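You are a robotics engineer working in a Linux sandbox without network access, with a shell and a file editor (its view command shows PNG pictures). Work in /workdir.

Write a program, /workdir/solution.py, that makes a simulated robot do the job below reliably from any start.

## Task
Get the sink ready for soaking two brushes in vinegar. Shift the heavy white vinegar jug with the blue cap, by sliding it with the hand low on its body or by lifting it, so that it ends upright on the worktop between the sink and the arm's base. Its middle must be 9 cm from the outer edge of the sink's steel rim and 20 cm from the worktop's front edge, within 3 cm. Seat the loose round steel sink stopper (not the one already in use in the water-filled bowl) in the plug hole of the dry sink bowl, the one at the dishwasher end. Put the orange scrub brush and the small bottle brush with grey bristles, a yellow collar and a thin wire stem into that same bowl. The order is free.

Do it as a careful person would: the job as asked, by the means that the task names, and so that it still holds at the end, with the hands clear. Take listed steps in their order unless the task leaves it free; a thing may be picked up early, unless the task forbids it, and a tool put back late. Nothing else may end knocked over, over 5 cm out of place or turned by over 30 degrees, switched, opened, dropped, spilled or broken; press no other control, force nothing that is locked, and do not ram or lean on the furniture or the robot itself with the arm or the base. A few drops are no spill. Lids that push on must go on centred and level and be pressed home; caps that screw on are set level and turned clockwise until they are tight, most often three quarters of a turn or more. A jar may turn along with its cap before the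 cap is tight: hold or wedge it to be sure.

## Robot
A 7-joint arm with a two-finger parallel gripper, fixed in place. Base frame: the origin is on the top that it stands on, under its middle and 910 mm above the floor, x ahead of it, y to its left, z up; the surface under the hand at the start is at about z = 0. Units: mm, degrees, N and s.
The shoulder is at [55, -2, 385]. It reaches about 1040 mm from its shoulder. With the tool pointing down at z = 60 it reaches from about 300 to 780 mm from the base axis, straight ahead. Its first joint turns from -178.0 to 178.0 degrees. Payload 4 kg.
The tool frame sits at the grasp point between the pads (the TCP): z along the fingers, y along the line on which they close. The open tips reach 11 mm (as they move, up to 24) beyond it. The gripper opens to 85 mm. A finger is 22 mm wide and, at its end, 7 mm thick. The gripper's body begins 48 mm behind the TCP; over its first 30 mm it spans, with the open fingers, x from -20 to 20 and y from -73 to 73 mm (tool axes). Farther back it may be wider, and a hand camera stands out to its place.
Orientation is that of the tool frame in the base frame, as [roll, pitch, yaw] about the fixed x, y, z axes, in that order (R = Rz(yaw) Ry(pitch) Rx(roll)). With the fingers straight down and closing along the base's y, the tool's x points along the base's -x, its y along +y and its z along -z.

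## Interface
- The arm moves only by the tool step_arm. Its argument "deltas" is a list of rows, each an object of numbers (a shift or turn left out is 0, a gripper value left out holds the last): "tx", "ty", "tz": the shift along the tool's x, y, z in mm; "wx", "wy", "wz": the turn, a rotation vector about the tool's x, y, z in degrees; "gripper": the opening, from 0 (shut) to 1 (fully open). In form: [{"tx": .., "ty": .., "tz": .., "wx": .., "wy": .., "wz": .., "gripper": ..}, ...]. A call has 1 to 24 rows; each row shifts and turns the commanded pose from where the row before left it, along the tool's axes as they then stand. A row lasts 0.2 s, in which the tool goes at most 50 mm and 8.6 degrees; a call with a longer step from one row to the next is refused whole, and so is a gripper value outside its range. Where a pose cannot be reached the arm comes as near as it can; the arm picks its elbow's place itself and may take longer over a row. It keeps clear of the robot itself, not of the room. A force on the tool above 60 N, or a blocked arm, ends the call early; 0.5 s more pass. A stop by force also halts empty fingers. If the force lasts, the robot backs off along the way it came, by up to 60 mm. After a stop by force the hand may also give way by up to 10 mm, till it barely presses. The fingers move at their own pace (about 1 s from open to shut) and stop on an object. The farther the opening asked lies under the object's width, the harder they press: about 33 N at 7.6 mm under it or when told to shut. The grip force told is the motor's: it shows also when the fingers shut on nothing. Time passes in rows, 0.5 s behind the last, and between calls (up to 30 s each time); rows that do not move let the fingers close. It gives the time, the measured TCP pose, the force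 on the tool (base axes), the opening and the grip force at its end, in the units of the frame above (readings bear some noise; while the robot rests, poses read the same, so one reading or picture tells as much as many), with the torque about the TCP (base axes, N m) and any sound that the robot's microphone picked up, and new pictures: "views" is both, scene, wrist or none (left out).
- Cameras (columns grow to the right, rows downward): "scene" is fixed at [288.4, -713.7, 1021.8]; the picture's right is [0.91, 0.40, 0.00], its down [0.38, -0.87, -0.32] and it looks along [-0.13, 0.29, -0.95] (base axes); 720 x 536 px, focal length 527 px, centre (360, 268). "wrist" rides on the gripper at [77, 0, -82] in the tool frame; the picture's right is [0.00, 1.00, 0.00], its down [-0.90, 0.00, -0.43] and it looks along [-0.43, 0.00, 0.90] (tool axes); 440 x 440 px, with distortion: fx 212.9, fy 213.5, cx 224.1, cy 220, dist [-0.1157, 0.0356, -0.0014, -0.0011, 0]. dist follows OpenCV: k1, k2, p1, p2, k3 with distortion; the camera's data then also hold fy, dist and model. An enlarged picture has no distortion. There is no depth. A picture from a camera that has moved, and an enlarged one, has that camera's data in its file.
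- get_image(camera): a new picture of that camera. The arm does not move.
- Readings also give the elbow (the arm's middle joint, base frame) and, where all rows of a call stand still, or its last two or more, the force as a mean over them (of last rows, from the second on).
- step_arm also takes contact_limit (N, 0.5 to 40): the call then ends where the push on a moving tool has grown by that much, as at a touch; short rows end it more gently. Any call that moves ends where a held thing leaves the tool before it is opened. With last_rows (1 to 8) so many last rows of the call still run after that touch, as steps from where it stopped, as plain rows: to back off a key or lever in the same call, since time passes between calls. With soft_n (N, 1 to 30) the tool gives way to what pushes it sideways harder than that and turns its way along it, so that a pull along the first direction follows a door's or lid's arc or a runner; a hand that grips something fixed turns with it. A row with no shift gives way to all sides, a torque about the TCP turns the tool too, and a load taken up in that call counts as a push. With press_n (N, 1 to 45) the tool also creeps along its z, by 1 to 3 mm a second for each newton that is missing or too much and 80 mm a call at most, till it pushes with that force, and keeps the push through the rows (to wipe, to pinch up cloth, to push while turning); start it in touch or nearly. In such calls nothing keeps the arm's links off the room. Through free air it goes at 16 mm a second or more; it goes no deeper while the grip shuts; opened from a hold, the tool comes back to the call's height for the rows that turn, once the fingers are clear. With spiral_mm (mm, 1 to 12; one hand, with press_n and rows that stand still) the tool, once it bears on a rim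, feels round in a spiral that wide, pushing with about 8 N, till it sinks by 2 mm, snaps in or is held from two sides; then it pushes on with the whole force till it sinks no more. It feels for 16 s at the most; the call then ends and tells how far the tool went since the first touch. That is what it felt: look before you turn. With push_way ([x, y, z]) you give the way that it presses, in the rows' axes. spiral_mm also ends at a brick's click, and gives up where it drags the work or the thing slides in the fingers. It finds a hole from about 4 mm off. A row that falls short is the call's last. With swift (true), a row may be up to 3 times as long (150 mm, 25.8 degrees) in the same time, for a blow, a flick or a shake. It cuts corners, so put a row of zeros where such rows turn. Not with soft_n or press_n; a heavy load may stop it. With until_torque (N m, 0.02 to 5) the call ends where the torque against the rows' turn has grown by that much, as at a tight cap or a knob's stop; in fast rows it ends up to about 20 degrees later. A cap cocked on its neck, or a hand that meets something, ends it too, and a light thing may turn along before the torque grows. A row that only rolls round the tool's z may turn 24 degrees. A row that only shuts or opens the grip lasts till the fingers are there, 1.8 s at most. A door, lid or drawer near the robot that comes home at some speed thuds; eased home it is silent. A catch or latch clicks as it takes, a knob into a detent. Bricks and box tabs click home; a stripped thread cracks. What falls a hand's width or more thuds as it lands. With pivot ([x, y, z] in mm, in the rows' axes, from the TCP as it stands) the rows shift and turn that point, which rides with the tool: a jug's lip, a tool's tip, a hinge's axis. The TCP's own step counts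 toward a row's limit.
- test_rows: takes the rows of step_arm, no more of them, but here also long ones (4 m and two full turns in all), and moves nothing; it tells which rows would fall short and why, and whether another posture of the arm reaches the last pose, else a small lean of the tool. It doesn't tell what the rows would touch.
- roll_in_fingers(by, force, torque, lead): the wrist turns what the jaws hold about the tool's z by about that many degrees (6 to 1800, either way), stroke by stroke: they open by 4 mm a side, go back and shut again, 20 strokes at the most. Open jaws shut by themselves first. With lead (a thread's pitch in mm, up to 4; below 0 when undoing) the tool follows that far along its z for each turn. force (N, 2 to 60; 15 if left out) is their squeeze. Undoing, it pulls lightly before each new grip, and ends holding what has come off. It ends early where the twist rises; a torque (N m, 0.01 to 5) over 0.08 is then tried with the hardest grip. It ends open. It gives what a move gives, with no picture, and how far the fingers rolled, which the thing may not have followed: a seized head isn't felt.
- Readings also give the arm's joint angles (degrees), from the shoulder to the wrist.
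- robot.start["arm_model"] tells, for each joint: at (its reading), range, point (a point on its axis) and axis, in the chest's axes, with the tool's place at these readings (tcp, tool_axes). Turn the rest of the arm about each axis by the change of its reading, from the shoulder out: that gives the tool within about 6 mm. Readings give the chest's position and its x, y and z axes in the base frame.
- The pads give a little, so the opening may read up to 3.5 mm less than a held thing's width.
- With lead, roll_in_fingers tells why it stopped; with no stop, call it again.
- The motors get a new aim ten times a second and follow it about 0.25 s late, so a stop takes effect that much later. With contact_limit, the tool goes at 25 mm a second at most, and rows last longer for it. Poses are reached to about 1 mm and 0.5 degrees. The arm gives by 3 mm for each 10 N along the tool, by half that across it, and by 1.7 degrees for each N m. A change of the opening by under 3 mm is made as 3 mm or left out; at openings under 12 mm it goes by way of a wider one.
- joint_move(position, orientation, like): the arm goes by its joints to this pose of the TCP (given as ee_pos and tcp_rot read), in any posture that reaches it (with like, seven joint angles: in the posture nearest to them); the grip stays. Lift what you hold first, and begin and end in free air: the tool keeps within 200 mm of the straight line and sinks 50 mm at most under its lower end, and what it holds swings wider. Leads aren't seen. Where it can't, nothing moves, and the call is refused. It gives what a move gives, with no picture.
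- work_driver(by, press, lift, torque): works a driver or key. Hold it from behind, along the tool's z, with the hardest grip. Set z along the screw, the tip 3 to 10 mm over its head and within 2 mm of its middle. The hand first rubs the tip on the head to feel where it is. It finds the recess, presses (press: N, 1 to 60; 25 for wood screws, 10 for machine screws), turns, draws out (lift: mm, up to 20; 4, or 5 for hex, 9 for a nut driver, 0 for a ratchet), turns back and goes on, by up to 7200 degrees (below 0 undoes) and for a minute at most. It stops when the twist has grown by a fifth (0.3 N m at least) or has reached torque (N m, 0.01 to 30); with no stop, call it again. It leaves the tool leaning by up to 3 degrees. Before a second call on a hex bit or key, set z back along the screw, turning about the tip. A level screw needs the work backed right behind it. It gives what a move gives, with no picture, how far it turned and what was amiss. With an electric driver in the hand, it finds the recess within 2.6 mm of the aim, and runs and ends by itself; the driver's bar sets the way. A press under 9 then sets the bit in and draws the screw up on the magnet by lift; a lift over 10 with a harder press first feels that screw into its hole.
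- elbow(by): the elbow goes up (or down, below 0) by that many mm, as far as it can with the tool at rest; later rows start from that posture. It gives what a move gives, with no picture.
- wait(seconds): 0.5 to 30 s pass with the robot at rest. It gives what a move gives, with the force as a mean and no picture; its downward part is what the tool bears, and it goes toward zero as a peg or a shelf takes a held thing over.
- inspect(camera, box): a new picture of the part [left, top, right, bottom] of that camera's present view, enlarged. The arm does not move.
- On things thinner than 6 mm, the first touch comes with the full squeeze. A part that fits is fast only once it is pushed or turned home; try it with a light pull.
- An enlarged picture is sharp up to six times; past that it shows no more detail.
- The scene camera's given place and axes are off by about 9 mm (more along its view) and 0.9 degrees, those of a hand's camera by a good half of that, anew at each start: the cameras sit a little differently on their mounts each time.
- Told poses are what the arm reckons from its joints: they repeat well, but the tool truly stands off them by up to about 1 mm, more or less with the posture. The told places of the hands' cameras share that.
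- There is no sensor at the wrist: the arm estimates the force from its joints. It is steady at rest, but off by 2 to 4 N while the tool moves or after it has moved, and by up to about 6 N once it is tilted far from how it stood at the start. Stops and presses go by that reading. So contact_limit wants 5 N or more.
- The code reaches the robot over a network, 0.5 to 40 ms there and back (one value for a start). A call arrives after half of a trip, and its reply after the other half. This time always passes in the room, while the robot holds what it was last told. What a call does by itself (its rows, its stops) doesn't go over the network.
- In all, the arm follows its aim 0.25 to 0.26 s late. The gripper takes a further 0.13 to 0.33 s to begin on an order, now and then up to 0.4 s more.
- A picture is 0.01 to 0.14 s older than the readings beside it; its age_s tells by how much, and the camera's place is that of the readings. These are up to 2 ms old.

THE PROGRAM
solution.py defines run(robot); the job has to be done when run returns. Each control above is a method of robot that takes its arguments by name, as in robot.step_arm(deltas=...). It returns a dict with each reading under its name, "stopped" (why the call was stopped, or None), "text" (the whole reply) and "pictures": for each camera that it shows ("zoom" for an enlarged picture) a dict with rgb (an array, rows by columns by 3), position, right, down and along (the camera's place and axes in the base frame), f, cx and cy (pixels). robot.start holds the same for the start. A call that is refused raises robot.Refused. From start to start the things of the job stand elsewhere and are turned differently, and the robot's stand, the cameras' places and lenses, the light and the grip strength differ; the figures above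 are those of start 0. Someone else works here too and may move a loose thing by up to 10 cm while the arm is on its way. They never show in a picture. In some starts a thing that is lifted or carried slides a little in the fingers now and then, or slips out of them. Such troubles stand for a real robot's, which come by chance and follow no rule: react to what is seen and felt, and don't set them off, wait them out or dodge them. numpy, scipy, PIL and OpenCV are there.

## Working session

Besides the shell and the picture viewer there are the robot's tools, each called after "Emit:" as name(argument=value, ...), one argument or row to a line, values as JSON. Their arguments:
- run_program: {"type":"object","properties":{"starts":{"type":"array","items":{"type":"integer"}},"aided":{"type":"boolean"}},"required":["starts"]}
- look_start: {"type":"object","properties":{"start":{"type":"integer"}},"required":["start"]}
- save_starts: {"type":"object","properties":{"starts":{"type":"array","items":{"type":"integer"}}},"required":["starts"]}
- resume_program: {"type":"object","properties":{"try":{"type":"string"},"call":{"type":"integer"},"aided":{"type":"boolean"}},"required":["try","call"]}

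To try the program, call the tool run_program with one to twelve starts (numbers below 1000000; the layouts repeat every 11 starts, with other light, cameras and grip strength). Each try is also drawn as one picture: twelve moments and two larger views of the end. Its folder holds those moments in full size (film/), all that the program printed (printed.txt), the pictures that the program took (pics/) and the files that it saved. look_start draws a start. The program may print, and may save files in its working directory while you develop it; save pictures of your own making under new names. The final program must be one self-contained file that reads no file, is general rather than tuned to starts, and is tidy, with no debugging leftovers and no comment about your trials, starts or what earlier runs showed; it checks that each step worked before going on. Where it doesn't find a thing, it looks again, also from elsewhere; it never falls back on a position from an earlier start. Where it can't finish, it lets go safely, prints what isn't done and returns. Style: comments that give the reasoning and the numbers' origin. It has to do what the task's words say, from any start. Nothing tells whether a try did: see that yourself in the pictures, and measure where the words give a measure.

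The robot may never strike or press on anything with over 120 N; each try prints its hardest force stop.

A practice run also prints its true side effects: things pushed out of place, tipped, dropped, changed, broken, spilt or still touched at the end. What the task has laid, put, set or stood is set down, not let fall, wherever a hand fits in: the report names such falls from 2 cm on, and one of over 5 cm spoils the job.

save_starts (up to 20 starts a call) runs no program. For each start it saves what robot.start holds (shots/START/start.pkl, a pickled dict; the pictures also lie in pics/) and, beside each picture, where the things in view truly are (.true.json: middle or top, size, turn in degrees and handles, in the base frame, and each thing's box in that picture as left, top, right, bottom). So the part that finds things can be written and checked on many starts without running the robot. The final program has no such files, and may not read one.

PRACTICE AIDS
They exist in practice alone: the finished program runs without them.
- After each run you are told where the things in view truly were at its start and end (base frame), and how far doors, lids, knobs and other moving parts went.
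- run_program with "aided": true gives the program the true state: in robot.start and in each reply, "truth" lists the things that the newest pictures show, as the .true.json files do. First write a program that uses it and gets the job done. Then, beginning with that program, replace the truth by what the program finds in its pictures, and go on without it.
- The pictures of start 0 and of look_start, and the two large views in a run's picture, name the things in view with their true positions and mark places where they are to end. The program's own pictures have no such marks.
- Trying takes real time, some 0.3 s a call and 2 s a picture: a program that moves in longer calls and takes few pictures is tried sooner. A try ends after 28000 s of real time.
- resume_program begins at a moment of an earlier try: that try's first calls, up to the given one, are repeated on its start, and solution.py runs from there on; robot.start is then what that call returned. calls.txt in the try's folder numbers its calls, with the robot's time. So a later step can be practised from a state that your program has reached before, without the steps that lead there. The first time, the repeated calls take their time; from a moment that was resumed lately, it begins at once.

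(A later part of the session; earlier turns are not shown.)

View /workdir/runs/034_start32/film.png

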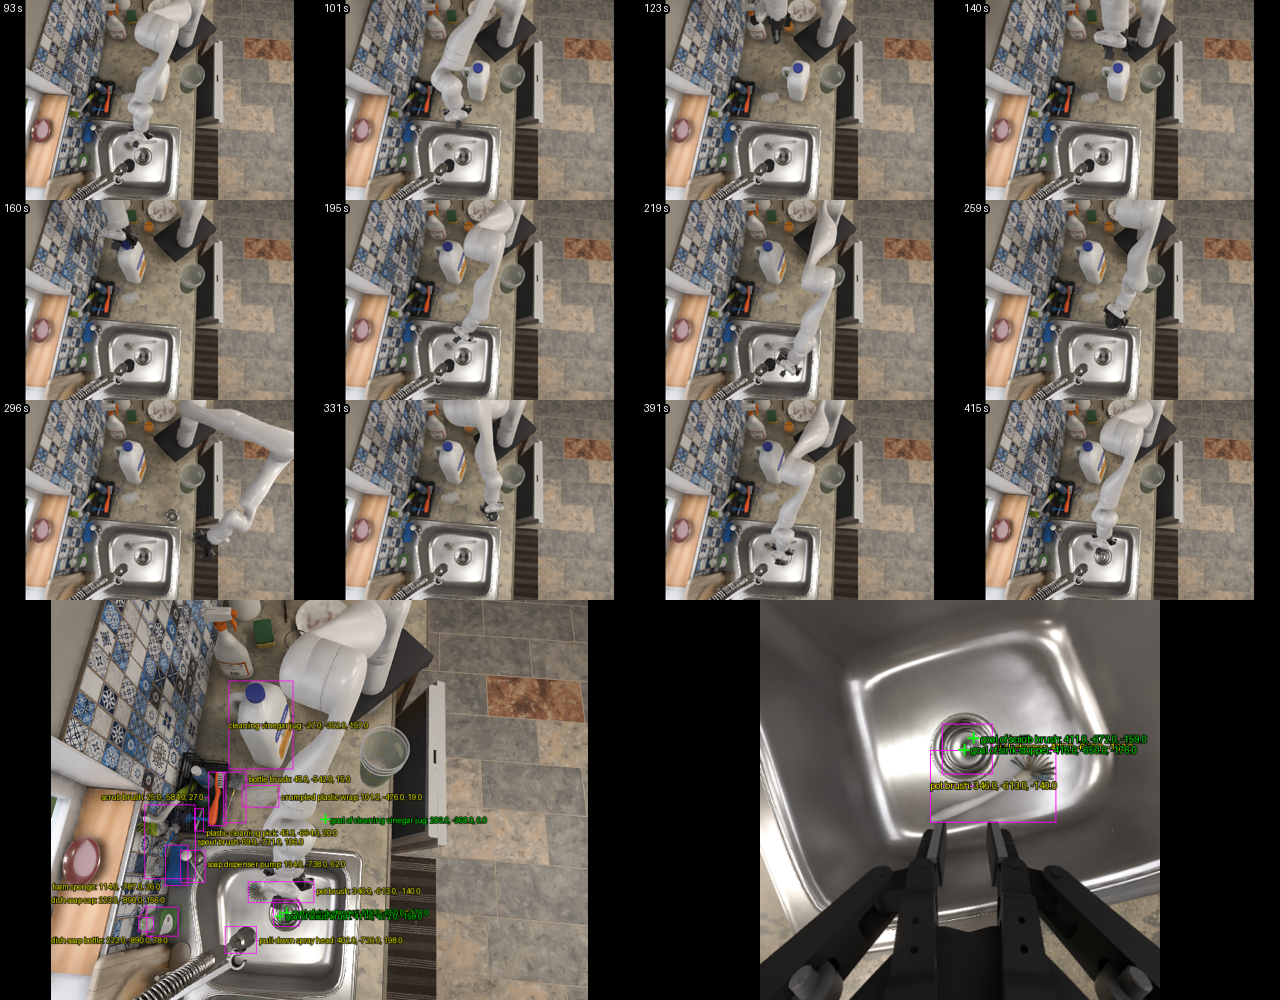

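```bash
cd /workdir; cat build.sh; wc -l src/*.py; cat src/60_job.py
```

```text
#!/bin/bash
cd /workdir; cat src/[0-9]*.py "$@" > solution.py; python3 -m pyflakes solution.py 2>/dev/null; python3 -c "import ast;ast.parse(open('solution.py').read())"
   57 src/10_geometry.py
  148 src/20_arm.py
  147 src/25_room.py
   76 src/30_eye.py
   69 src/40_calib.py
  251 src/50_find.py
  485 src/60_job.py
 1233 total
class Thing(NamedTuple):
    """What is known of a thing beforehand: its make, not its place. Lengths in mm."""

    name: str
    see: Callable
    span: float  # the width of a picture that shows all that `see` needs
    height: float  # of the point that `see` gives, over the surface that the thing rests on
    width: float  # the opening that is read when it is held
    gape: float  # the opening to come down with; the neighbours leave little more
    depth: float  # how far the fingertips go past the point
    body: tuple  # balls that cover it: (place along its bearing, radius)
    leans: tuple = (0,)  # of the hand, best first
    tips: tuple = (0,)
    leeway: float = 9.0  # stopped this far short of the aim, the fingers may still be round it
    probe: float = 7.0  # to grip as deep as they can, they feel this far past the aim for what lies beneath
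    offset: float = 0.0  # from the point to the pads' middle, along the thing
    disc: bool = False  # it has no bearing of its own


# The arm reaches the bowl's floor only with the hand leaning, and a thing that is to lie level
# there must be picked up with that same lean. The stopper is held by its 16 mm knob.
STEEP = (33, 40, 47)  # for the bowl's far side, and for close by something tall
STOPPER = Thing("sink stopper", see_stopper, 150, 14, 16.5, 28, -1.5, ((0, 41),), (18, 22, 15, 26) + STEEP, disc=True)
# After a fall it may lie on that knob. It is then held across its rim, with the TCP at its middle.
UPTURNED = Thing("sink stopper", see_underside, 150, 20, 81.5, 85, 13, ((0, 41),), (33, 40, 26, 47, 18),
                 probe=0, disc=True)
# The caddy's lip stops one finger early, the more so the more the hand leans or tips.
SCRUB_BRUSH = Thing("scrub brush", see_scrub_brush, 220, 10, 23, 36, 4,
                    ((-28, 13), (0, 13), (28, 10), (56, 9), (85, 15), (113, 15)),
                    (10, 15, 20), (0, 6, -6), leeway=20)
# The pads are 22 mm wide and the bristles begin 13 mm from the collar's middle.
BOTTLE_BRUSH = Thing("bottle brush", see_bottle_brush, 230, 12, 7, 17, 8,
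                     ((-46, 18), (-28, 18), (0, 4), (28, 4), (56, 4), (84, 4), (110, 4)),
                     (14, 19), (0, 6, -6, 12, -12), offset=10)
# The cap is 17 mm high; the fingertips go 6 mm past it and stay well over the jug's shoulder.
JUG = Thing("vinegar jug", see_jug, 200, 317, 46, 70, 23, ((0, 23),), probe=0)

HOVER = 140.0  # from this far back along the tool, the camera sees a thing whole, over the fingers
ATTEMPTS = 10


def tcp_for(thing, point, way, rot):
    """Where the TCP is when the thing is held at `point`."""
    tips = 24.0 - 13.0 * (thing.width / 85.0) ** 2  # they reach 24 mm past the TCP shut, 11 open
    # Leaning fingers land on the stopper with one corner, and must go farther over it to reach its knob.
    over = 15.0 * rot[2, 0] if thing is STOPPER else 0.0
    return point + thing.offset * heading(way) + rot @ [over, 0.0, thing.depth - tips]


class Job:
    def __init__(self, robot):
        self.arm = Arm(robot)
        self.eye = Eye(self.arm)
        self.room = self.pilot = self.jug_goal = self.bare_spot = None
        self.last_seen = {}
        self.jug_trail = []  # where the jug stood before it was put aside; the way back there is free
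        self.misses = Counter()  # grips that failed, by the thing's name
        self.unsettled = set()  # what has slipped or stuck, and is yet to be set down properly

    # ---- Getting to know the room

    def find_sink(self):
        """Finds the open plug hole from high up, starting where the fixed camera is aimed."""
        scene = View(self.arm.robot.start["pictures"]["scene"])
        way = bearing(scene.at_height(scene.centre, 0.0))
        # At this height the fingertips pass over anything that stands on a worktop.
        self.arm.unfold(420.0 * heading(way) + 450.0 * UP)
        for swing, radius in itertools.product((0, 15, -15), (420.0, 480.0)):
            pose = radius * heading(way + swing) + 450.0 * UP, hand(way + swing, 25)
            if not self.arm.by_joints(self.arm.chain.posture(*pose), pose):
                raise Trouble(self.arm.stopped)
            for aside in (0, 15, -15):
                spot = 780.0 * heading(way + swing + aside) + Room.FLOOR * UP  # about the end of the arm's reach
                found = see_open_hole(self.eye.look(spot, 440.0), spot, 160.0)
                found = found and see_open_hole(self.eye.look(found[0], 200.0), found[0], 30.0)
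                if found:
                    hole = found[0]
                    edges = edge_bearing(self.eye.look(), 0.85 * flat(hole))
                    return Room(hole, bearing(hole) + (edges - bearing(hole) + 45.0) % 90.0 - 45.0)
        raise Trouble("no open plug hole is in sight")

    def survey(self):
        """Calibrates the hand camera on the bare worktop, and measures the hole and the jug's goal."""
        self.room = room = self.find_sink()
        self.pilot = Pilot(self.arm, room)
        self.search(JUG)
        rough_goal = room.point(Room.ROUGH_RIM - 90.0, Room.ROUGH_FRONT - 200.0)
        corner = room.point(Room.ROUGH_RIM - 70.0, Room.ROUGH_FRONT - 150.0)
        views = []
        for skew in (0.0, 25.0, -25.0):
            # The camera's seat on the hand shows only in views that differ in turn, lean and distance.
            for distance, facing, lean, tip in ((480, 0, 10, 0), (490, -70, 5, 0), (500, 70, 5, 0), (480, 0, -10, 0),
                                                (600, 0, 12, 14), (500, 0, 12, -16)):
                rot = hand(bearing(corner) + facing + skew, lean, tip)
                pos = self.eye.pose_for(corner, distance, rot)
                if self.pilot.is_free(pos, rot):
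                    self.pilot.go(pos, rot)
                    views.append(self.eye.look(corner, 440.0))
            mount = fit_mount(views, corner) if len(views) > 3 else None
            rim = worktop_end(views, rough_goal, room.along)
            front = worktop_end(views, corner, room.along + 90.0)
            if mount is not None and rim is not None and front is not None:
                break
        else:
            raise Trouble("the sink's rim and the worktop's edge cannot be measured")
        self.eye.mount = mount
        # The task's measures: 9 cm from the rim's outer edge and 20 cm from the front edge.
        # That edge has a rounded nose, 10 mm wide, which shows no speckle.
        self.jug_goal = room.point(room.local(rim)[0] - 90.0, room.local(front)[1] + 10.0 - 200.0)
        # Between that goal, the rim and the front edge, the worktop has just been seen to be bare.
        self.bare_spot = self.jug_goal + np.array([35.0, 60.0, 0.0]) @ room.axes
        for side in (0, 1, -1):
            view = self.view_of(room.hole, 320.0, 190.0, side)
            found = view and see_flange(view, room.hole, 35.0)
            if found:
                room.hole = found[0]
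                return
        raise Trouble("the plug hole is not seen from close by")

    # ---- Looking for things

    def view_of(self, point, distance, span, side=0):
        """An enlarged view from as nearly straight above as the room allows; `side` moves the standpoint."""
        poses = itertools.product((0, 60, 120, 200), (10, 18, 26, 2), (0, 30, -30, 60, -60))
        for extra, lean, facing in sorted(poses, key=lambda p: p[0] + 8 * abs(p[1] - 10) + abs(p[2])):
            rot = hand(bearing(point) + facing, lean, 14.0 * side)
            pos = self.eye.pose_for(point, distance + extra, rot)
            if self.pilot.is_free(pos, rot):
                self.pilot.go(pos, rot)
                return self.eye.look(point, span)
        return None

    def search(self, thing):
        """Looks where the thing was last, then all over the worktop and the bowl, then again from the sides."""
        room = self.room
        if thing is JUG:
            spots = [room.point(ahead, aside) for ahead, aside in ((-380, 60), (-300, -80), (-480, 0))]
            distance, span, reach = 260.0, 450.0, 170.0
        else:
            spots = [room.point(ahead, aside) for aside in (-180, -10, 160) for ahead in (-290, -440)]
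            spots += [room.point(ahead, aside, Room.FLOOR) for aside in (60, -90) for ahead in (-50, 70)]
            distance, span, reach = 420.0, 320.0, 110.0
        if thing.name in self.last_seen:
            last = self.last_seen[thing.name]
            spots = sorted(spots + [last], key=lambda spot: np.linalg.norm(flat(spot - last)))
        for side, spot in itertools.product((0, 1, -1), spots):
            near = spot + thing.height * UP
            view = self.view_of(near, distance, span, side)
            found = view and thing.see(view, near, reach)
            if found:
                # What is seen past the rim may lie on another surface than the one looked at.
                point = view.at_height(view.pixel(found[0]), self.level(thing, found[0]))
                self.note(thing, point)
                return point, found[1]
        raise Trouble("it is nowhere to be seen")

    def level(self, thing, point):
        """The height of the thing's point when it rests there. In the plug hole, the stopper sits 16 mm lower."""
        sunk = thing is STOPPER and np.linalg.norm(flat(point - self.room.hole)) < 22.0
        return self.room.surface(point) + thing.height - 16.0 * sunk

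    def note(self, thing, point):
        self.last_seen[thing.name] = flat(point) + self.room.surface(point) * UP
        if thing is JUG:
            self.room.jug = flat(point) + JUG.height * UP

    def take_aim(self, thing, point, way, rot):
        """Fixes the point from the hover, so that the newest look comes just before the grip.

        A low thing may lie on top of another; a look from the side, taken first, tells its height.
        """
        hover = tcp_for(thing, point, way, rot) - HOVER * rot[:, 2]
        # A step toward the camera's side would hide the thing behind the fingers.
        asides = (hover + rise * UP + (100.0 + rise / 4) * axis for rise in (0, 80, 160, 240)
                  for axis in (rot[:, 1], -rot[:, 1], -rot[:, 0]) if thing is not JUG)
        middle = point + np.mean([along for along, _ in thing.body]) * heading(way)
        sights = []
        for pos in [*itertools.islice((pos for pos in asides if self.pilot.is_free(pos, rot)), 1), hover]:
            self.pilot.go(pos, rot)
            view = self.eye.look(middle, thing.span)
            found = thing.see(view, point, 35.0)
            sights += [(view.pos, found[0])] if found else []
        if not found:
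            raise Trouble("it is no longer where it was seen")
        height = self.level(thing, found[0])
        if len(sights) == 2:
            fixed = crossing(sights)
            apart = max(np.linalg.norm(np.cross(unit(seen - camera), fixed - camera)) for camera, seen in sights)
            # The crossing is good to about 5 mm, unless the thing has moved between the looks.
            if apart < 2.5 and height + 8.0 < fixed[2] < height + 45.0:
                height = fixed[2]
        point = view.at_height(view.pixel(found[0]), height)
        self.note(thing, point)
        return point, found[1]

    # ---- Planning

    def fits(self, thing, point, way, rot):
        """Whether the arm can bring the hand down on, or with, a thing there.

        On straight moves the arm picks its elbow's place itself, so no swing of it is counted on.
        """
        stops = tcp_for(thing, point, way, rot) - np.array([0.0, HOVER / 2, HOVER])[:, None] * rot[:, 2]
        return (self.arm.chain.reaches(stops[0], rot)
                and all(self.pilot.hand_gaps(stop, rot, thing.gape, tips=False)[0] > 3.0 for stop in stops)
                and all(self.pilot.posture(stop, rot, [0.0]) is not None for stop in stops[::2]))

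    def grips(self, thing, point, way):
        """Possible grips as (cost, twist, lean, tip), best first: upright, yet tipped away from what is near."""
        def cost(twist, lean, tip):
            rot = hand(way + twist, lean, tip)
            gap, clutter = self.pilot.hand_gaps(tcp_for(thing, point, way, rot), rot, thing.gape, tips=False)
            return (0.05 * abs(twist) + 4 * leans.index(lean) + 0.4 * abs(tip)
                    - min(gap, 25.0) - 0.5 * min(clutter, 15.0))

        twists, leans, tips = range(-180, 180, 15) if thing.disc else (0, 180), thing.leans, thing.tips
        if self.room.surface(point) < 0 and not thing.disc:  # a fallen brush may lie any way round
            leans, tips = leans + STEEP, tips + (20, -20)
        grips = sorted((cost(*grip), *grip) for grip in itertools.product(twists, leans, tips))
        return (grip for grip in grips if self.fits(thing, point, way, hand(way + grip[1], *grip[2:])))

    def plan(self, thing, point, way, places):
        """The best pair of a grip and one of the places (point, bearing, cost).

        Returns the tool's orientation for the grip, the place, and the tool's orientation there.
        """
        best, choice = np.inf, None
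        for grip_cost, twist, lean, tip in self.grips(thing, point, way):
            if grip_cost + min(cost for _, _, cost in places) > best - 3.0:
                break
            # The farther the hand faces from straight out, the less its lean helps the arm to reach.
            # A few degrees more lean let a brush down on one end first, which does no harm.
            options = [(grip_cost + cost + 0.03 * abs(wrap(place_way + twist - bearing(place))) + 0.5 * extra,
                        place, place_way, extra)
                       for place, place_way, cost in places for extra in ((0,) if thing.disc else (0, 5))]
            for cost, place, place_way, extra in sorted(options, key=lambda option: option[0]):
                if cost >= best:
                    break
                rot = hand(place_way + twist, lean + extra)
                if self.fits(thing, place, place_way, rot):
                    best, choice = cost, (hand(way + twist, lean, tip), place, rot)
        if choice is None:
            raise Trouble("no grip suits both where it lies and where it is to go")
        return choice

    def places_for(self, thing, point, way):
        if thing is STOPPER:
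            # It is round, so the hand may face whichever way is easiest. If it can be reached only with
            # more lean than the seat has room for, it goes to the bare spot, to be gripped anew there.
            stops = (self.room.hole - 3.0 * UP, 0.0), (self.bare_spot + thing.height * UP, 60.0)
            return [(place, facing, cost) for place, cost in stops for facing in way + np.arange(0, 360, 15)]
        # A brush that has fallen into the bowl is only lifted and laid down again.
        return [(point, way, 0.0)] if self.room.surface(point) < 0 else self.free_places(thing)

    def free_places(self, brush):
        """Places on the bowl's flat floor, costed by how near the brush would come to anything there."""
        room, middle = self.room, self.room.point(0.0, 0.0, Room.FLOOR + brush.height)
        view = self.view_of(middle, 440.0, 380.0)
        if view is None:
            raise Trouble("the bowl cannot be looked into")
        plan = Plan(view, middle, 220.0)
        image = np.log(plan.rgb.astype(np.float32) + 20.0)
        # Bare steel shades off smoothly; anything that lies on it has a sharp outline.
        sharp = np.abs(blur(image, 1.0) - blur(image, 2.5)).max(axis=-1) > 0.06
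        flange = np.abs(np.linalg.norm(plan.grid - middle, axis=-1) - 54.0) < 12.0  # it is flush with the floor
        taken = (sharp | ~plan.valid) & ~flange & (room.inside_bowl(plan.grid) > Room.FILLET + 10.0)
        room_left = ndimage.distance_transform_edt(~taken) * plan.pitch
        along, radii = np.array(brush.body + ((brush.offset, brush.gape / 2 + 8.0),)).T  # with the fingers
        points = level_grid(middle, 170.0, 10.0, room.along).reshape(-1, 3)
        places = []
        for way in room.along + np.arange(0, 360, 15):
            body = points[:, None] + along[:, None] * heading(way)
            cells = (body - plan.grid[0, 0]) / plan.pitch
            spare = ndimage.map_coordinates(room_left, [cells[..., 1], cells[..., 0]], order=0) - radii
            inside = room.inside_bowl(body) - radii - Room.FILLET
            # Laid along the floor's edge, it leaves the most room for the next.
            costs = np.maximum(8.0 - spare, 0.0).sum(axis=1) + 0.1 * inside.mean(axis=1)
            on_floor = inside.min(axis=1) > 0
            places += [(point, way, cost) for point, cost in zip(points[on_floor], costs[on_floor])]
        return places

    # ---- Handling

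    def feel_down(self, pos, way_down, beyond, limit=6.0):
        """Goes to `pos` and up to `beyond` it, slowly at the end, till it touches. Returns how far short it ended."""
        arm = self.arm
        if arm.line(pos - 20.0 * way_down, contact_limit=limit + 4.0):
            arm.line(pos + beyond * way_down, step=2.5, contact_limit=limit)
        if arm.dropped:
            raise Trouble("it slipped out of the fingers")
        return (pos - arm.pos) @ way_down

    def holds(self, thing):
        return not self.arm.dropped and self.arm.opening > thing.width - 8.0

    def back_off(self):
        self.arm.line(self.arm.pos - HOVER * self.arm.rot[:, 2])

    def release(self, thing):
        self.pilot.load = []
        self.arm.grip(thing.gape)
        self.back_off()

    def grasp(self, thing, point, way, rot):
        """Takes a last aim, comes down and shuts the fingers. Returns the thing's point and bearing."""
        arm = self.arm
        arm.grip(thing.gape)
        point, seen_way = self.take_aim(thing, point, way, rot)
        if thing in (SCRUB_BRUSH, BOTTLE_BRUSH):
            if abs(wrap(seen_way - way)) > 15.0:
                raise Trouble("it lies otherwise than it was seen")
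            rot, way = turn(UP, wrap(seen_way - way)) @ rot, seen_way
        # After a miss the fingers come down a little to one side, then to the other.
        aside = (0, 1, -1)[self.misses[thing.name] % 3] * min(4.0, (thing.gape - thing.width) / 3)
        pos = tcp_for(thing, point, way, rot) + aside * rot[:, 1]
        # The stopper's rim leaves only 2 mm to each finger; met sidelong, it slides in between them.
        run_in = 35.0 * unit(flat(rot[:, 2])) if thing is UPTURNED else np.zeros(3)
        if (arm.line(pos - run_in - 80.0 * rot[:, 2], rot, contact_limit=10.0)
                and self.feel_down(pos - run_in, rot[:, 2], thing.probe) < thing.leeway):
            if thing is UPTURNED:
                arm.line(arm.pos + run_in, step=3.0, contact_limit=8.0)
            arm.grip(0.0)
            for _ in range(3):
                # Too wide a reading: a finger has slid past a lip or wire, and pinches that as well.
                if arm.opening > thing.width + 1.2:
                    arm.grip(thing.gape)
                    arm.line(arm.pos - 2.5 * rot[:, 2])
                    arm.grip(0.0)
            if self.holds(thing) and 2.0 < arm.opening < thing.width + 3.0:
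                return point, seen_way
        self.misses[thing.name] += 1
        self.release(thing)
        raise Trouble("the fingers did not get round it")

    def carry(self, thing, point, way, rot, place, place_rot):
        """Grips the thing with the tool turned as `rot`, and sets it down with its point at `place`."""
        arm, pilot = self.arm, self.pilot
        seating = thing is STOPPER and self.room.surface(place) < 0
        point, way = self.grasp(thing, point, way, rot)
        picked = arm.pos, arm.rot
        pilot.load = [(*(point + along * heading(way) - arm.pos) @ arm.rot, radius) for along, radius in thing.body]
        pos = place - place_rot @ ((point - arm.pos) @ arm.rot * [1, 0, 1])  # the pads have centred it
        self.unsettled.add(thing.name)
        try:
            if not (arm.line(arm.pos - 90.0 * arm.rot[:, 2], step=12.0) and self.holds(thing)):
                raise Trouble(arm.stopped or "it slipped out of the fingers")
            pilot.go(pos - HOVER * place_rot[:, 2], place_rot)
            # The last stretch is straight down, so that nothing is dragged over the steel.
            arm.line(pos + 45.0 * UP, contact_limit=10.0)
            if arm.stopped or self.feel_down(pos, -UP, 12.0, 10.0 if seating else 6.0) > 40.0:
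                raise Trouble(arm.stopped)
            # Perched on the flange's edge, the stopper is 3 mm or more too high.
            if seating and arm.pos[2] > pos[2] + 2.0:
                arm.press_home()
            if self.holds(thing) and not (seating and arm.pos[2] > pos[2] + 2.0):
                self.unsettled.remove(thing.name)
        except Trouble:
            if self.holds(thing):
                self.put_back(*picked)
            raise
        finally:
            self.note(thing, arm.pos)
            self.release(thing)

    def put_back(self, pos, rot):
        """Sets the load down where it was taken from, which is known to be free."""
        self.back_off()
        self.pilot.go(pos - 90.0 * rot[:, 2], rot)
        self.feel_down(pos, rot[:, 2], 3.0)

    def shift_jug(self, cap, handle, stops):
        """Takes the jug's middle through these points and sets it down at the last."""
        arm = self.arm
        # With the pads toward and away from the handle, the handle's weight cannot swing the jug.
        way = min((handle + 90, handle - 90), key=lambda facing: abs(wrap(facing - bearing(cap))))
        cap, _ = self.grasp(JUG, cap, way, hand(way))  # the handle was seen better from straight above
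        held = arm.pos - flat(jug_middle(cap, handle))
        try:
            # The arm gives 3 mm under it. Carried 12 mm over the worktop, it stays on its feet if it slips.
            moving = arm.line(arm.pos + 15.0 * UP, step=4.0)
            for stop in stops:
                moving = moving and arm.line(flat(stop) + held + 13.0 * UP, contact_limit=12.0)
            if not self.holds(JUG):
                raise Trouble("it slipped out of the fingers")
            self.feel_down(flat(arm.pos) + held[2] * UP, -UP, 4.0, 14.0)
        finally:
            self.note(JUG, arm.pos)
            self.release(JUG)

    def put_jug_aside(self, thing, point, way):
        """Moves the jug round the arm's base to a bare spot that lets the arm get at the thing."""
        cap, handle = self.search(JUG)
        middle = flat(jug_middle(cap, handle))
        for swing in (-30, -42, 30, 42):
            spot = turn(UP, swing) @ middle
            self.note(JUG, spot)
            helps = any(self.grips(thing, point, way))
            self.note(JUG, cap)
            looks = (self.view_of(spot, 460.0, 380.0, side) for side in (0, 1, -1) if helps)
            views = list(itertools.islice(filter(None, looks), 2))
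            if len(views) == 2 and has_room_for_jug(views, middle, spot):
                self.jug_trail.insert(0, middle)
                return self.shift_jug(cap, handle, [spot])
        raise Trouble("it lies out of the hand's reach")

    def turn_over(self, point, way):
        """Puts an upturned stopper the right way up, on the bare spot.

        A fingertip on its far side first tilts it by 22 degrees. It is then gripped with a lean, 33 degrees
        where there is room, and set down with the hand rolled half round and leaning by 50. So it stands
        on edge, 15 degrees past the upright, and tips onto its underside when it is let go.
        """
        _, twist, lean, _ = next(self.grips(UPTURNED, point, way))
        rot = hand(way + twist, lean)
        # The shut fingers' lower corner lands halfway between the boss and the rim.
        poke = point + 30.0 * heading(way + twist) - 10.0 * UP + rot @ [11.0, 0.0, -24.0]
        self.arm.grip(0.0)
        self.pilot.go(tcp_for(UPTURNED, point, way, rot) - HOVER * rot[:, 2], rot)
        if self.arm.line(poke + 40.0 * UP, contact_limit=10.0):
            self.feel_down(poke, -UP, 6.0)
            self.arm.line(self.arm.pos + 30.0 * UP, step=5.0)
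        self.back_off()
        rolled = hand(self.room.along - 90.0, 50) @ turn([0, 0, 1], 180.0)
        self.carry(UPTURNED, point, way, rot, self.bare_spot + 42.0 * UP, rolled)

    # ---- The steps

    def stopper_is_seated(self):
        """Seated, its rim lies 3 mm under the bowl's floor, with 4 mm of play in the flange."""
        hole = self.room.hole
        view = self.view_of(hole, 320.0, 190.0)
        found = view and see_stopper(view, hole - 3.0 * UP, 20.0)
        return bool(found) and np.linalg.norm(flat(found[0] - hole)) < 6.0 and not see_underside(view, hole, 20.0)

    def attend_to(self, thing, may_move):
        """Looks whether the thing is where it belongs, and says so; if it is not, has one go at it."""
        settled = not (may_move and thing.name in self.unsettled)
        if thing is STOPPER and settled and self.stopper_is_seated():
            return True
        point, way = self.search(thing)
        if thing is JUG and np.linalg.norm(flat(jug_middle(point, way) - self.jug_goal)) < 12.0:
            return True
        in_bowl = self.room.surface(point) < 0
        if thing in (SCRUB_BRUSH, BOTTLE_BRUSH) and settled and in_bowl:
            return True
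        if not may_move:
            return False
        if thing is STOPPER and see_underside(self.eye.look(point, thing.span), point, 20.0):
            thing, point = UPTURNED, flat(point) + self.level(UPTURNED, point) * UP
        if thing is JUG:
            self.shift_jug(point, way, self.jug_trail + [self.jug_goal])
            self.jug_trail = []
        elif not any(self.grips(thing, point, way)):
            self.put_jug_aside(thing, point, way)
        elif thing is UPTURNED:
            self.turn_over(point, way)
        else:
            self.carry(thing, point, way, *self.plan(thing, point, way, self.places_for(thing, point, way)))
        return False

    def finish(self, thing):
        for left in range(ATTEMPTS, -1, -1):
            try:
                if self.attend_to(thing, may_move=left > 0):
                    return True
            except Trouble as trouble:
                print(f"The {thing.name}: {trouble}.")
        return False


def jug_middle(cap, handle):
    """The body's middle is under the cap and the outline's 22 mm toward the handle; halfway serves for both."""
    return cap + 11.0 * heading(handle)


def run(robot):
    job = Job(robot)
    try:
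        job.survey()
    except Trouble as trouble:
        print(f"Nothing is done: {trouble}.")
        return
    # The stopper goes in while the hole is free. The jug comes last: at its goal it is in the forearm's way.
    undone = [thing.name for thing in (STOPPER, SCRUB_BRUSH, BOTTLE_BRUSH, JUG) if not job.finish(thing)]
    print(f"Not in place: {', '.join(undone)}." if undone else "All is in place.")
```

```bash
cd /workdir; cat src/10_geometry.py src/20_arm.py
```

```text
import itertools
from collections import Counter
from typing import Callable, NamedTuple

import cv2
import numpy as np
from scipy import ndimage
from scipy.optimize import least_squares
from scipy.spatial.transform import Rotation

UP = np.array([0.0, 0.0, 1.0])


class Trouble(Exception):
    """A step cannot be finished; the message says why."""


def unit(vector):
    return np.asarray(vector, float) / np.linalg.norm(vector)


def flat(point):
    return np.array([point[0], point[1], 0.0])


def heading(degrees):
    return np.array([np.cos(np.radians(degrees)), np.sin(np.radians(degrees)), 0.0])


def bearing(vector):
    return np.degrees(np.arctan2(vector[1], vector[0]))


def wrap(degrees):
    return (degrees + 180.0) % 360.0 - 180.0


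def turn(axis, degrees):
    return cv2.Rodrigues(np.asarray(axis, float) * np.radians(degrees))[0]


def turn_between(a, b):
    """Rotation vector (degrees, in a's axes) that takes orientation a to b."""
    return Rotation.from_matrix(a.T @ b).as_rotvec(degrees=True)


def hand(facing, lean=0.0, tip=0.0):
    """Tool orientation with the camera's side facing that bearing.

    tip swings the fingertips from straight down toward the tool's -y;
    lean then swings them toward the camera's side.
    """
    x = heading(facing)
    upright = np.column_stack([x, np.cross(-UP, x), -UP])
    return upright @ turn([1, 0, 0], tip) @ turn([0, 1, 0], lean)


class Chain:
    """The arm's kinematics, built from the model that the robot tells."""

    def __init__(self, start):
        model, chest = start["arm_model"], np.array(start["chest position"])
        self.at = np.array(model["at"])
        self.points = np.array(model["point"]) + chest
        self.axes = np.array([unit(axis) for axis in model["axis"]])
        self.tcp = np.array(model["tcp"]) + chest
        self.tool = np.array(model["tool_axes"]).T
        # Shoulder to wrist, with the elbow still bent by some 25 degrees.
        self.stretch = 0.975 * np.linalg.norm(np.diff(self.points[[1, 3, 5]], axis=0), axis=1).sum()
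        self.hand_length = np.linalg.norm(self.tcp - self.points[5])
        # 3 degrees inside the stops, so that small corrections stay possible.
        self.low, self.high = (np.array(model["range"]) + [3.0, -3.0]).T

    def forward(self, joints):
        """TCP position, tool orientation, and a point on each joint's axis and its direction."""
        rot, shift, points, axes = np.eye(3), np.zeros(3), [], []
        for point, axis, angle in zip(self.points, self.axes, joints - self.at):
            points.append(rot @ point + shift)
            axes.append(rot @ axis)
            step = turn(axis, angle)
            shift, rot = shift + rot @ (point - step @ point), rot @ step
        return rot @ self.tcp + shift, rot @ self.tool, np.array(points), np.array(axes)

    def reaches(self, pos, rot):
        shoulder = flat(self.points[0]) + self.points[1, 2] * UP
        return np.linalg.norm(pos - self.hand_length * rot[:, 2] - shoulder) < self.stretch

    def posture(self, pos, rot, swing=0.0):
        """Elbow-up joint angles for a pose, or None; swing, the third joint's angle, leans the elbow aside."""
        if not self.reaches(pos, rot):
            return None
        way = bearing(pos - self.hand_length * rot[:, 2] - self.points[0])
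        joints, free = np.array([way, 35, swing, 80, 0, 55, wrap(bearing(rot[:, 0]) - way)]), np.arange(7) != 2
        for _ in range(30):  # damped Newton steps; a radian of the tool's turn counts as 200 mm
            now, turned, points, axes = self.forward(joints)
            miss = np.r_[pos - now, 200.0 * cv2.Rodrigues(rot @ turned.T)[0].ravel()]
            if np.linalg.norm(miss) < 0.5:
                return joints if joints[5] > 5.0 else None  # a straight wrist would spin round
            effect = np.c_[np.cross(axes, now - points), 200.0 * axes][free]
            step = np.degrees(np.linalg.solve(effect @ effect.T + 25.0 * np.eye(6), effect @ miss))
            joints[free] += step * min(1.0, 25.0 / np.abs(step).max())
            joints = np.clip(joints, self.low, self.high)
        return None

    def nearby(self, pos, joints):
        """The least change of joints that has the fingers pointing down at pos, or None."""
        def miss(trial):
            now, turned = self.forward(trial)[:2]
            return np.r_[now - pos, 200.0 * (turned[:, 2] + UP), 0.01 * (trial - joints)]
        fit = least_squares(miss, np.clip(joints, self.low + 0.1, self.high - 0.1),
                            bounds=(self.low, self.high), ftol=1e-3, max_nfev=40)
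        return fit.x if np.linalg.norm(fit.fun[:6]) < 1.5 else None


class Arm:
    """Moves in absolute terms, and keeps the newest readings."""

    def __init__(self, robot):
        self.robot = robot
        self.chain = Chain(robot.start)
        self._note(robot.start)

    def _note(self, reply):
        self.pos = np.array(reply["ee_pos"], float)
        self.rot = Rotation.from_euler("xyz", reply["tcp_rot"], degrees=True).as_matrix()
        self.joints = np.array(reply["joint angles"], float)
        self.force = np.array(reply["ft_force"], float)
        self.opening = float(reply["grip_width"])
        self.stopped = reply["stopped"]
        self.dropped = "left the tool" in (self.stopped or "")

    def line(self, pos, rot=None, step=25.0, **options):
        """Straight move in rows of `step` mm. True unless something stopped it."""
        twist = turn_between(self.rot, self.rot if rot is None else rot)
        count = int(max(np.linalg.norm(pos - self.pos) / step, np.linalg.norm(twist) / 6.0)) + 1
        shift, axes, rows = (pos - self.pos) / count, self.rot, []
        for _ in range(count):
            values = np.r_[axes.T @ shift, twist / count]
            rows.append(dict(zip(("tx", "ty", "tz", "wx", "wy", "wz"), values.tolist())))
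            axes = axes @ turn(twist, 1.0 / count)
        for first in range(0, count, 24):
            self._note(self.robot.step_arm(deltas=rows[first:first + 24], **options))
            if self.stopped:
                return False
        return True

    def by_joints(self, goal, pose=None):
        """Follows the straight line in joint space, in hops too short to stray from it."""
        start = self.joints
        count = int(np.max(np.abs(goal - start) / [30, 30, 40, 30, 60, 40, 100])) + 1
        for hop in range(1, count + 1):
            joints = start + (goal - start) * hop / count
            pos, rot = pose if pose and hop == count else self.chain.forward(joints)[:2]
            angles = Rotation.from_matrix(rot).as_euler("xyz", degrees=True)
            try:
                self._note(self.robot.joint_move(position=pos.tolist(), orientation=angles.tolist(),
                                                 like=joints.tolist()))
            except self.robot.Refused:
                self.line(pos, rot)  # over so short a hop the straight line is much the same way
            if self.stopped:
                return False
        return True

    def grip(self, opening):
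        self._note(self.robot.step_arm(deltas=[{"gripper": opening / 85.0}]))

    def press_home(self):
        """Presses the load straight down with 10 N, feeling round for the way into its seat."""
        self._note(self.robot.step_arm(deltas=[{}] * 3, press_n=10.0, spiral_mm=6.0,
                                       push_way=(-UP @ self.rot).tolist()))

    def rise_to(self, hub):
        """Takes the hand to `hub` in whatever posture the arm has. True unless something stopped it."""
        # Far from the hub the hand may start at a wall cabinet's edge, near it beside the jug. So it
        # first goes level, but not within 250 mm of the hub, and then rises slantwise.
        rise, toward = max(0.0, 400.0 - self.pos[2]), flat(hub - self.pos)
        away = max(np.linalg.norm(toward), 1.0)
        level = np.clip(away - 250.0, 0.0, 60.0)
        corners = [self.pos + toward * level / away, self.pos + toward * min(1.0, (level + rise) / away) + rise * UP]
        for goal in corners + [hub]:
            count = int(np.ceil((np.linalg.norm(goal - self.pos) - 3.0) / 150.0))
            for pos in np.linspace(self.pos, goal, count + 1)[1:]:
                joints = self.chain.nearby(pos, self.joints)
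                if joints is None or not self.by_joints(joints):
                    return False
        return True

    def unfold(self, hub):
        """From any start, brings the hand to `hub` in the plain elbow-up posture."""
        onward = 30.0 * np.sign(wrap(bearing(hub) - bearing(self.pos)))
        if not any(self.rise_to(hub) for _ in range(3)):
            raise Trouble("the arm cannot leave its start")
        plain = self.chain.posture(hub, hand(bearing(hub)))
        legs = [plain]
        if self.joints[5] < 0:
            # A wrist bent over backward is straightened, rolled round and bent again. That
            # needs room, so the arm first turns farther from what cramped it at the start.
            aside = plain + [onward, 0, 0, 0, 0, 0, 0]
            legs = [np.r_[self.joints[0] + onward, self.joints[1:]],
                    np.r_[aside[:4], self.joints[4], 0.0, self.joints[6]],
                    np.r_[aside[:5], 0.0, aside[6]], aside, plain]
        if not all(self.by_joints(leg) for leg in legs):
            raise Trouble("the arm was stopped while it unfolded")
```

```bash
cd /workdir; cat src/25_room.py src/30_eye.py
```

```text
def box_gap(points, low, high):
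    """Distance of points from a box, below 0 inside it."""
    beyond = np.maximum(np.asarray(low) - points, points - np.asarray(high))
    return np.linalg.norm(np.maximum(beyond, 0.0), axis=-1) + np.minimum(beyond.max(axis=-1), 0.0)


class Room:
    """The fixtures that the arm must keep off, hung on the plug hole as the camera finds it.

    The sink's frame has its origin over the hole at worktop height; its first axis runs along
    the worktop away from the arm and its second toward the front edge. Sizes in that frame
    were measured on this make of sink and tap, from pictures redrawn to scale.
    """

    FLOOR = -159.0
    WALL = -335.0
    FILLET = 55.0  # the floor is flat from this far inside the bowl's opening
    ROUGH_RIM, ROUGH_FRONT = -200.0, 300.0  # only to aim the camera by; both are then measured

    def __init__(self, hole, along):
        self.hole, self.along, self.jug = hole, along, None
        self.axes = np.array([heading(along), heading(along + 90), UP])

    def point(self, ahead, aside, z=0.0):
        return flat(self.hole) + np.array([ahead, aside, z]) @ self.axes

    def local(self, points):
        return (points - flat(self.hole)) @ self.axes.T

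    def inside_bowl(self, points):
        """How far points lie inside the bowl's opening: 372 by 430 mm, with corners of 90 mm radius."""
        return 90.0 - box_gap(self.local(points)[..., :2], [-85, -145], [107, 105])

    def surface(self, point):
        return self.FLOOR if self.inside_bowl(point) > 0 else 0.0

    def gaps(self, points):
        """Distance from the nearest of worktop, bowl, wall, tap, wall cabinet, stack of cups and jug."""
        local, z = self.local(points), points[:, 2]
        inside = self.inside_bowl(points) + 0.15 * np.minimum(z, 0.0)  # the bowl's walls slope inward
        sink = np.where(z > 0, np.hypot(z, np.maximum(inside, 0.0)), np.minimum(inside, z - self.FLOOR))
        gaps = [sink, local[:, 1] - self.WALL, box_gap(local, [5, self.WALL, 145], [300, -30, 900]),
                box_gap(local, [-2000, self.WALL, 490], [-665, -15, 2000]),
                box_gap(local, [-447, 225, 0], [-417, 255, 200]) - 50.0]
        if self.jug is not None:
            # Its handle stands out 92 mm up to a height of 270; above that there is only the cap.
            polar = np.column_stack([np.linalg.norm(flat(self.jug) - points * [1, 1, 0], axis=1), z])
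            gaps += [box_gap(polar, [-92, -200], [92, 270]), box_gap(polar, [-25, 0], [25, self.jug[2]])]
        return np.min(gaps, axis=0)

    def clutter_gaps(self, points):
        """Distance from the strip along the wall where bottles and tall brushes are kept."""
        return box_gap(self.local(points)[:, 1:], [-900, -200], [self.WALL + 90, 270])


class Pilot:
    """Chooses postures and ways that keep the arm, the hand and its load off the room."""

    # Balls (x, y, z, radius in tool axes) round the palm, the wrist, the camera and its fittings.
    BODY = [(0, 0, -75, 40), (0, 0, -120, 46), (0, 0, -170, 46), (0, 0, -220, 46), (0, 0, -265, 46),
            (0, 0, -309, 60), (85, 0, -95, 22), (58, 28, -160, 25), (58, -28, -160, 25), (-58, 0, -90, 26)]

    def __init__(self, arm, room):
        self.arm, self.room = arm, room
        self.load = []  # balls round what the hand carries
        self.shunned = []  # postures on the way to which the arm met something

    def hand_balls(self, pos, rot, opening, tips=True):
        """World centres and radii. Without `tips`, the parts that are meant to come close are left out."""
        finger = [(opening / 2 + 14, -20, 14), (48 + opening / 8, -62, 17)] + tips * [(opening / 2 + 4, 12, 12)]
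        balls = np.array(self.BODY + [(0, side * y, z, radius) for y, z, radius in finger for side in (-1, 1)]
                         + tips * self.load, float)
        return pos + balls[:, :3] @ rot.T, balls[:, 3]

    def hand_gaps(self, pos, rot, opening, tips=True):
        """The hand's distance from the fixtures, and from the clutter along the wall."""
        centres, radii = self.hand_balls(pos, rot, opening, tips)
        return np.min(self.room.gaps(centres) - radii), np.min(self.room.clutter_gaps(centres) - radii)

    def link_gap(self, joints):
        shoulder, elbow, wrist = self.arm.chain.forward(joints)[2][[1, 3, 5]]
        centres = np.r_[np.linspace(shoulder, elbow, 12)[2:], np.linspace(elbow, wrist, 9)]
        # The links are 47 mm in radius, and pass each other side by side at the elbow.
        radii = np.maximum(47.0, 72.0 - 0.25 * np.linalg.norm(centres - elbow, axis=1))
        return np.min(self.room.gaps(centres) - radii)

    def posture(self, pos, rot, swings=(0.0, 20.0, -20.0, 35.0, -35.0)):
        """Joint angles with the links 12 mm clear, the elbow swung aside if need be; or None."""
        for swing in swings:
            joints = self.arm.chain.posture(pos, rot, swing)
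            if joints is None and swing == 0.0:
                break
            # Lower than -10 degrees at the shoulder, the arm folds back too near its own base.
            if (joints is not None and joints[1] > -10.0 and self.link_gap(joints) > 12.0
                    and all(np.abs(joints - other)[:4].max() > 8.0 for other in self.shunned)):
                return joints
        return None

    def is_free(self, pos, rot):
        return min(self.hand_gaps(pos, rot, self.arm.opening)) > 15.0 and self.posture(pos, rot) is not None

    def shortfall(self, stations):
        """By how much the way through these postures fails to keep 15 mm off; at its ends it need only gain room."""
        path = np.concatenate([np.linspace(a, b, int(np.abs(b - a).max() / 3.0) + 8)
                               for a, b in zip(stations, stations[1:])])
        poses = [self.arm.chain.forward(joints)[:2] for joints in path]
        gaps = np.array([(*self.hand_gaps(*pose, self.arm.opening), self.link_gap(joints))
                         for pose, joints in zip(poses, path)])
        gone = np.cumsum(np.r_[0.0, np.abs(np.diff(path, axis=0)).max(axis=1)])[:, None]
        needed = np.minimum(15.0, np.minimum(gaps[0] + 0.3 * gone, gaps[-1] + 0.3 * (gone[-1] - gone)))
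        return np.max(needed - gaps)

    def detours(self, pos, rot):
        """Lists of poses to pass through: none, then ever higher ones over the bowl's near edge."""
        yield []
        here, turned = self.arm.pos, self.arm.rot
        for z in (100.0, 180.0, 280.0, 400.0):
            rise = [(flat(here) + max(z, here[2]) * UP, turned)]
            sink = [(flat(pos) + max(z, pos[2]) * UP, rot)]
            for middle in (self.room.point(Room.ROUGH_RIM, aside, z) for aside in (0.0, 60.0)):
                yield from ([(middle, rot)], [(middle, turned), (middle, rot)],
                            rise + [(middle, turned), (middle, rot)] + sink)
            yield rise + sink

    def route(self, pos, rot):
        """The first way that is clear, or else the least cramped one, as pairs of posture and pose."""
        least, best = 10.0, None
        for detour in self.detours(pos, rot):
            poses = detour + [(pos, rot)]
            stations = [self.posture(*pose) for pose in poses]
            if all(joints is not None for joints in stations):
                shortfall = self.shortfall([self.arm.joints] + stations)
                if shortfall < least:
                    least, best = shortfall, list(zip(stations, poses))
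                if shortfall < 3.0:
                    break
        if best is None:
            raise Trouble("there is no clear way")
        return best

    def go(self, pos, rot):
        for joints, pose in self.route(pos, rot):
            if not self.arm.by_joints(joints, pose):
                self.shunned += [] if self.arm.dropped else [joints]
                raise Trouble(self.arm.stopped)


class View:
    """One undistorted picture with its camera. `mount` corrects the told pose:
    a turn (degrees) and a shift (mm), both in the camera's own axes."""

    def __init__(self, picture, mount=np.zeros(6)):
        self.rgb = np.asarray(picture["rgb"], np.uint8)
        self.f, self.centre = picture["f"], np.array([picture["cx"], picture["cy"]])
        self.told_pos = np.array(picture["position"], float)
        self.told_rot = np.column_stack([picture["right"], picture["down"], picture["along"]])
        self.remount(mount)

    def remount(self, mount):
        self.pos = self.told_pos + self.told_rot @ mount[3:]
        self.rot = self.told_rot @ turn(mount[:3], 1.0)

    def pixel(self, points):
        local = (points - self.pos) @ self.rot
        return self.centre + self.f * local[..., :2] / np.maximum(local[..., 2:], 1.0)

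    def ray(self, pixels):
        slope = (np.asarray(pixels, float) - self.centre) / self.f
        return np.concatenate([slope, np.ones_like(slope[..., :1])], axis=-1) @ self.rot.T

    def at_height(self, pixels, z):
        ray = self.ray(pixels)
        return self.pos + ray * (z - self.pos[2]) / ray[..., 2:]

    def sample(self, points, image=None):
        """What the picture shows at these world points (a 2-D array of them)."""
        pixels = (self.pixel(points) - 0.5).astype(np.float32)
        return cv2.remap(self.rgb if image is None else image, pixels, None, cv2.INTER_LINEAR)

    def sees(self, points):
        """Which points are in the picture and above the fingers, which rise to 7 degrees under its axis."""
        x, y = np.moveaxis(self.pixel(points), -1, 0)
        bottom = min(self.rgb.shape[0] - 2, self.centre[1] + 0.12 * self.f)
        return (x > 2) & (x < self.rgb.shape[1] - 2) & (y > 2) & (y < bottom)


def level_grid(centre, half, pitch, facing=0.0):
    """Points of a level square round `centre`; columns run along `facing`, rows to its left."""
    steps = np.arange(-half, half + pitch / 2, pitch)
    return centre + steps[None, :, None] * heading(facing) + steps[:, None, None] * heading(facing + 90)


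class Eye:
    """The hand camera."""

    def __init__(self, arm):
        self.arm, self.mount = arm, np.zeros(6)
        lens = arm.robot.start["pictures"]["wrist"]
        told = View(lens)
        self.size, self.f, self.centre = told.rgb.shape[0], told.f, told.centre
        self.barrel = lens["dist"][:2]
        self.offset = arm.rot.T @ (told.pos - arm.pos)
        self.axes = arm.rot.T @ told.rot

    def pose_for(self, point, distance, rot):
        """TCP position from which the point is seen 15 degrees over the camera's axis, clear of the fingers."""
        sight = rot @ self.axes @ unit([0.0, -np.tan(np.radians(15.0)), 1.0])
        return point - distance * sight - rot @ self.offset

    def look(self, point=None, span=None):
        """The whole view, or an enlarged part of it that is `span` mm wide at `point`."""
        half, middle = self.size / 2, np.full(2, self.size / 2)
        if point is not None:
            local = (self.arm.rot.T @ (point - self.arm.pos) - self.offset) @ self.axes
            slope = local[:2] / local[2]
            square = min(slope @ slope, 1.5)
            middle = self.centre + self.f * slope * (1 + self.barrel[0] * square + self.barrel[1] * square ** 2)
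            half = np.clip(self.f * span / 2 / local[2], self.size / 12, self.size / 2)
            middle = np.clip(middle, half, self.size - half)
        box = [int(edge) for edge in np.r_[middle - half, middle + half]]
        return View(self.arm.robot.inspect(camera="wrist", box=box)["pictures"]["zoom"], self.mount)
```

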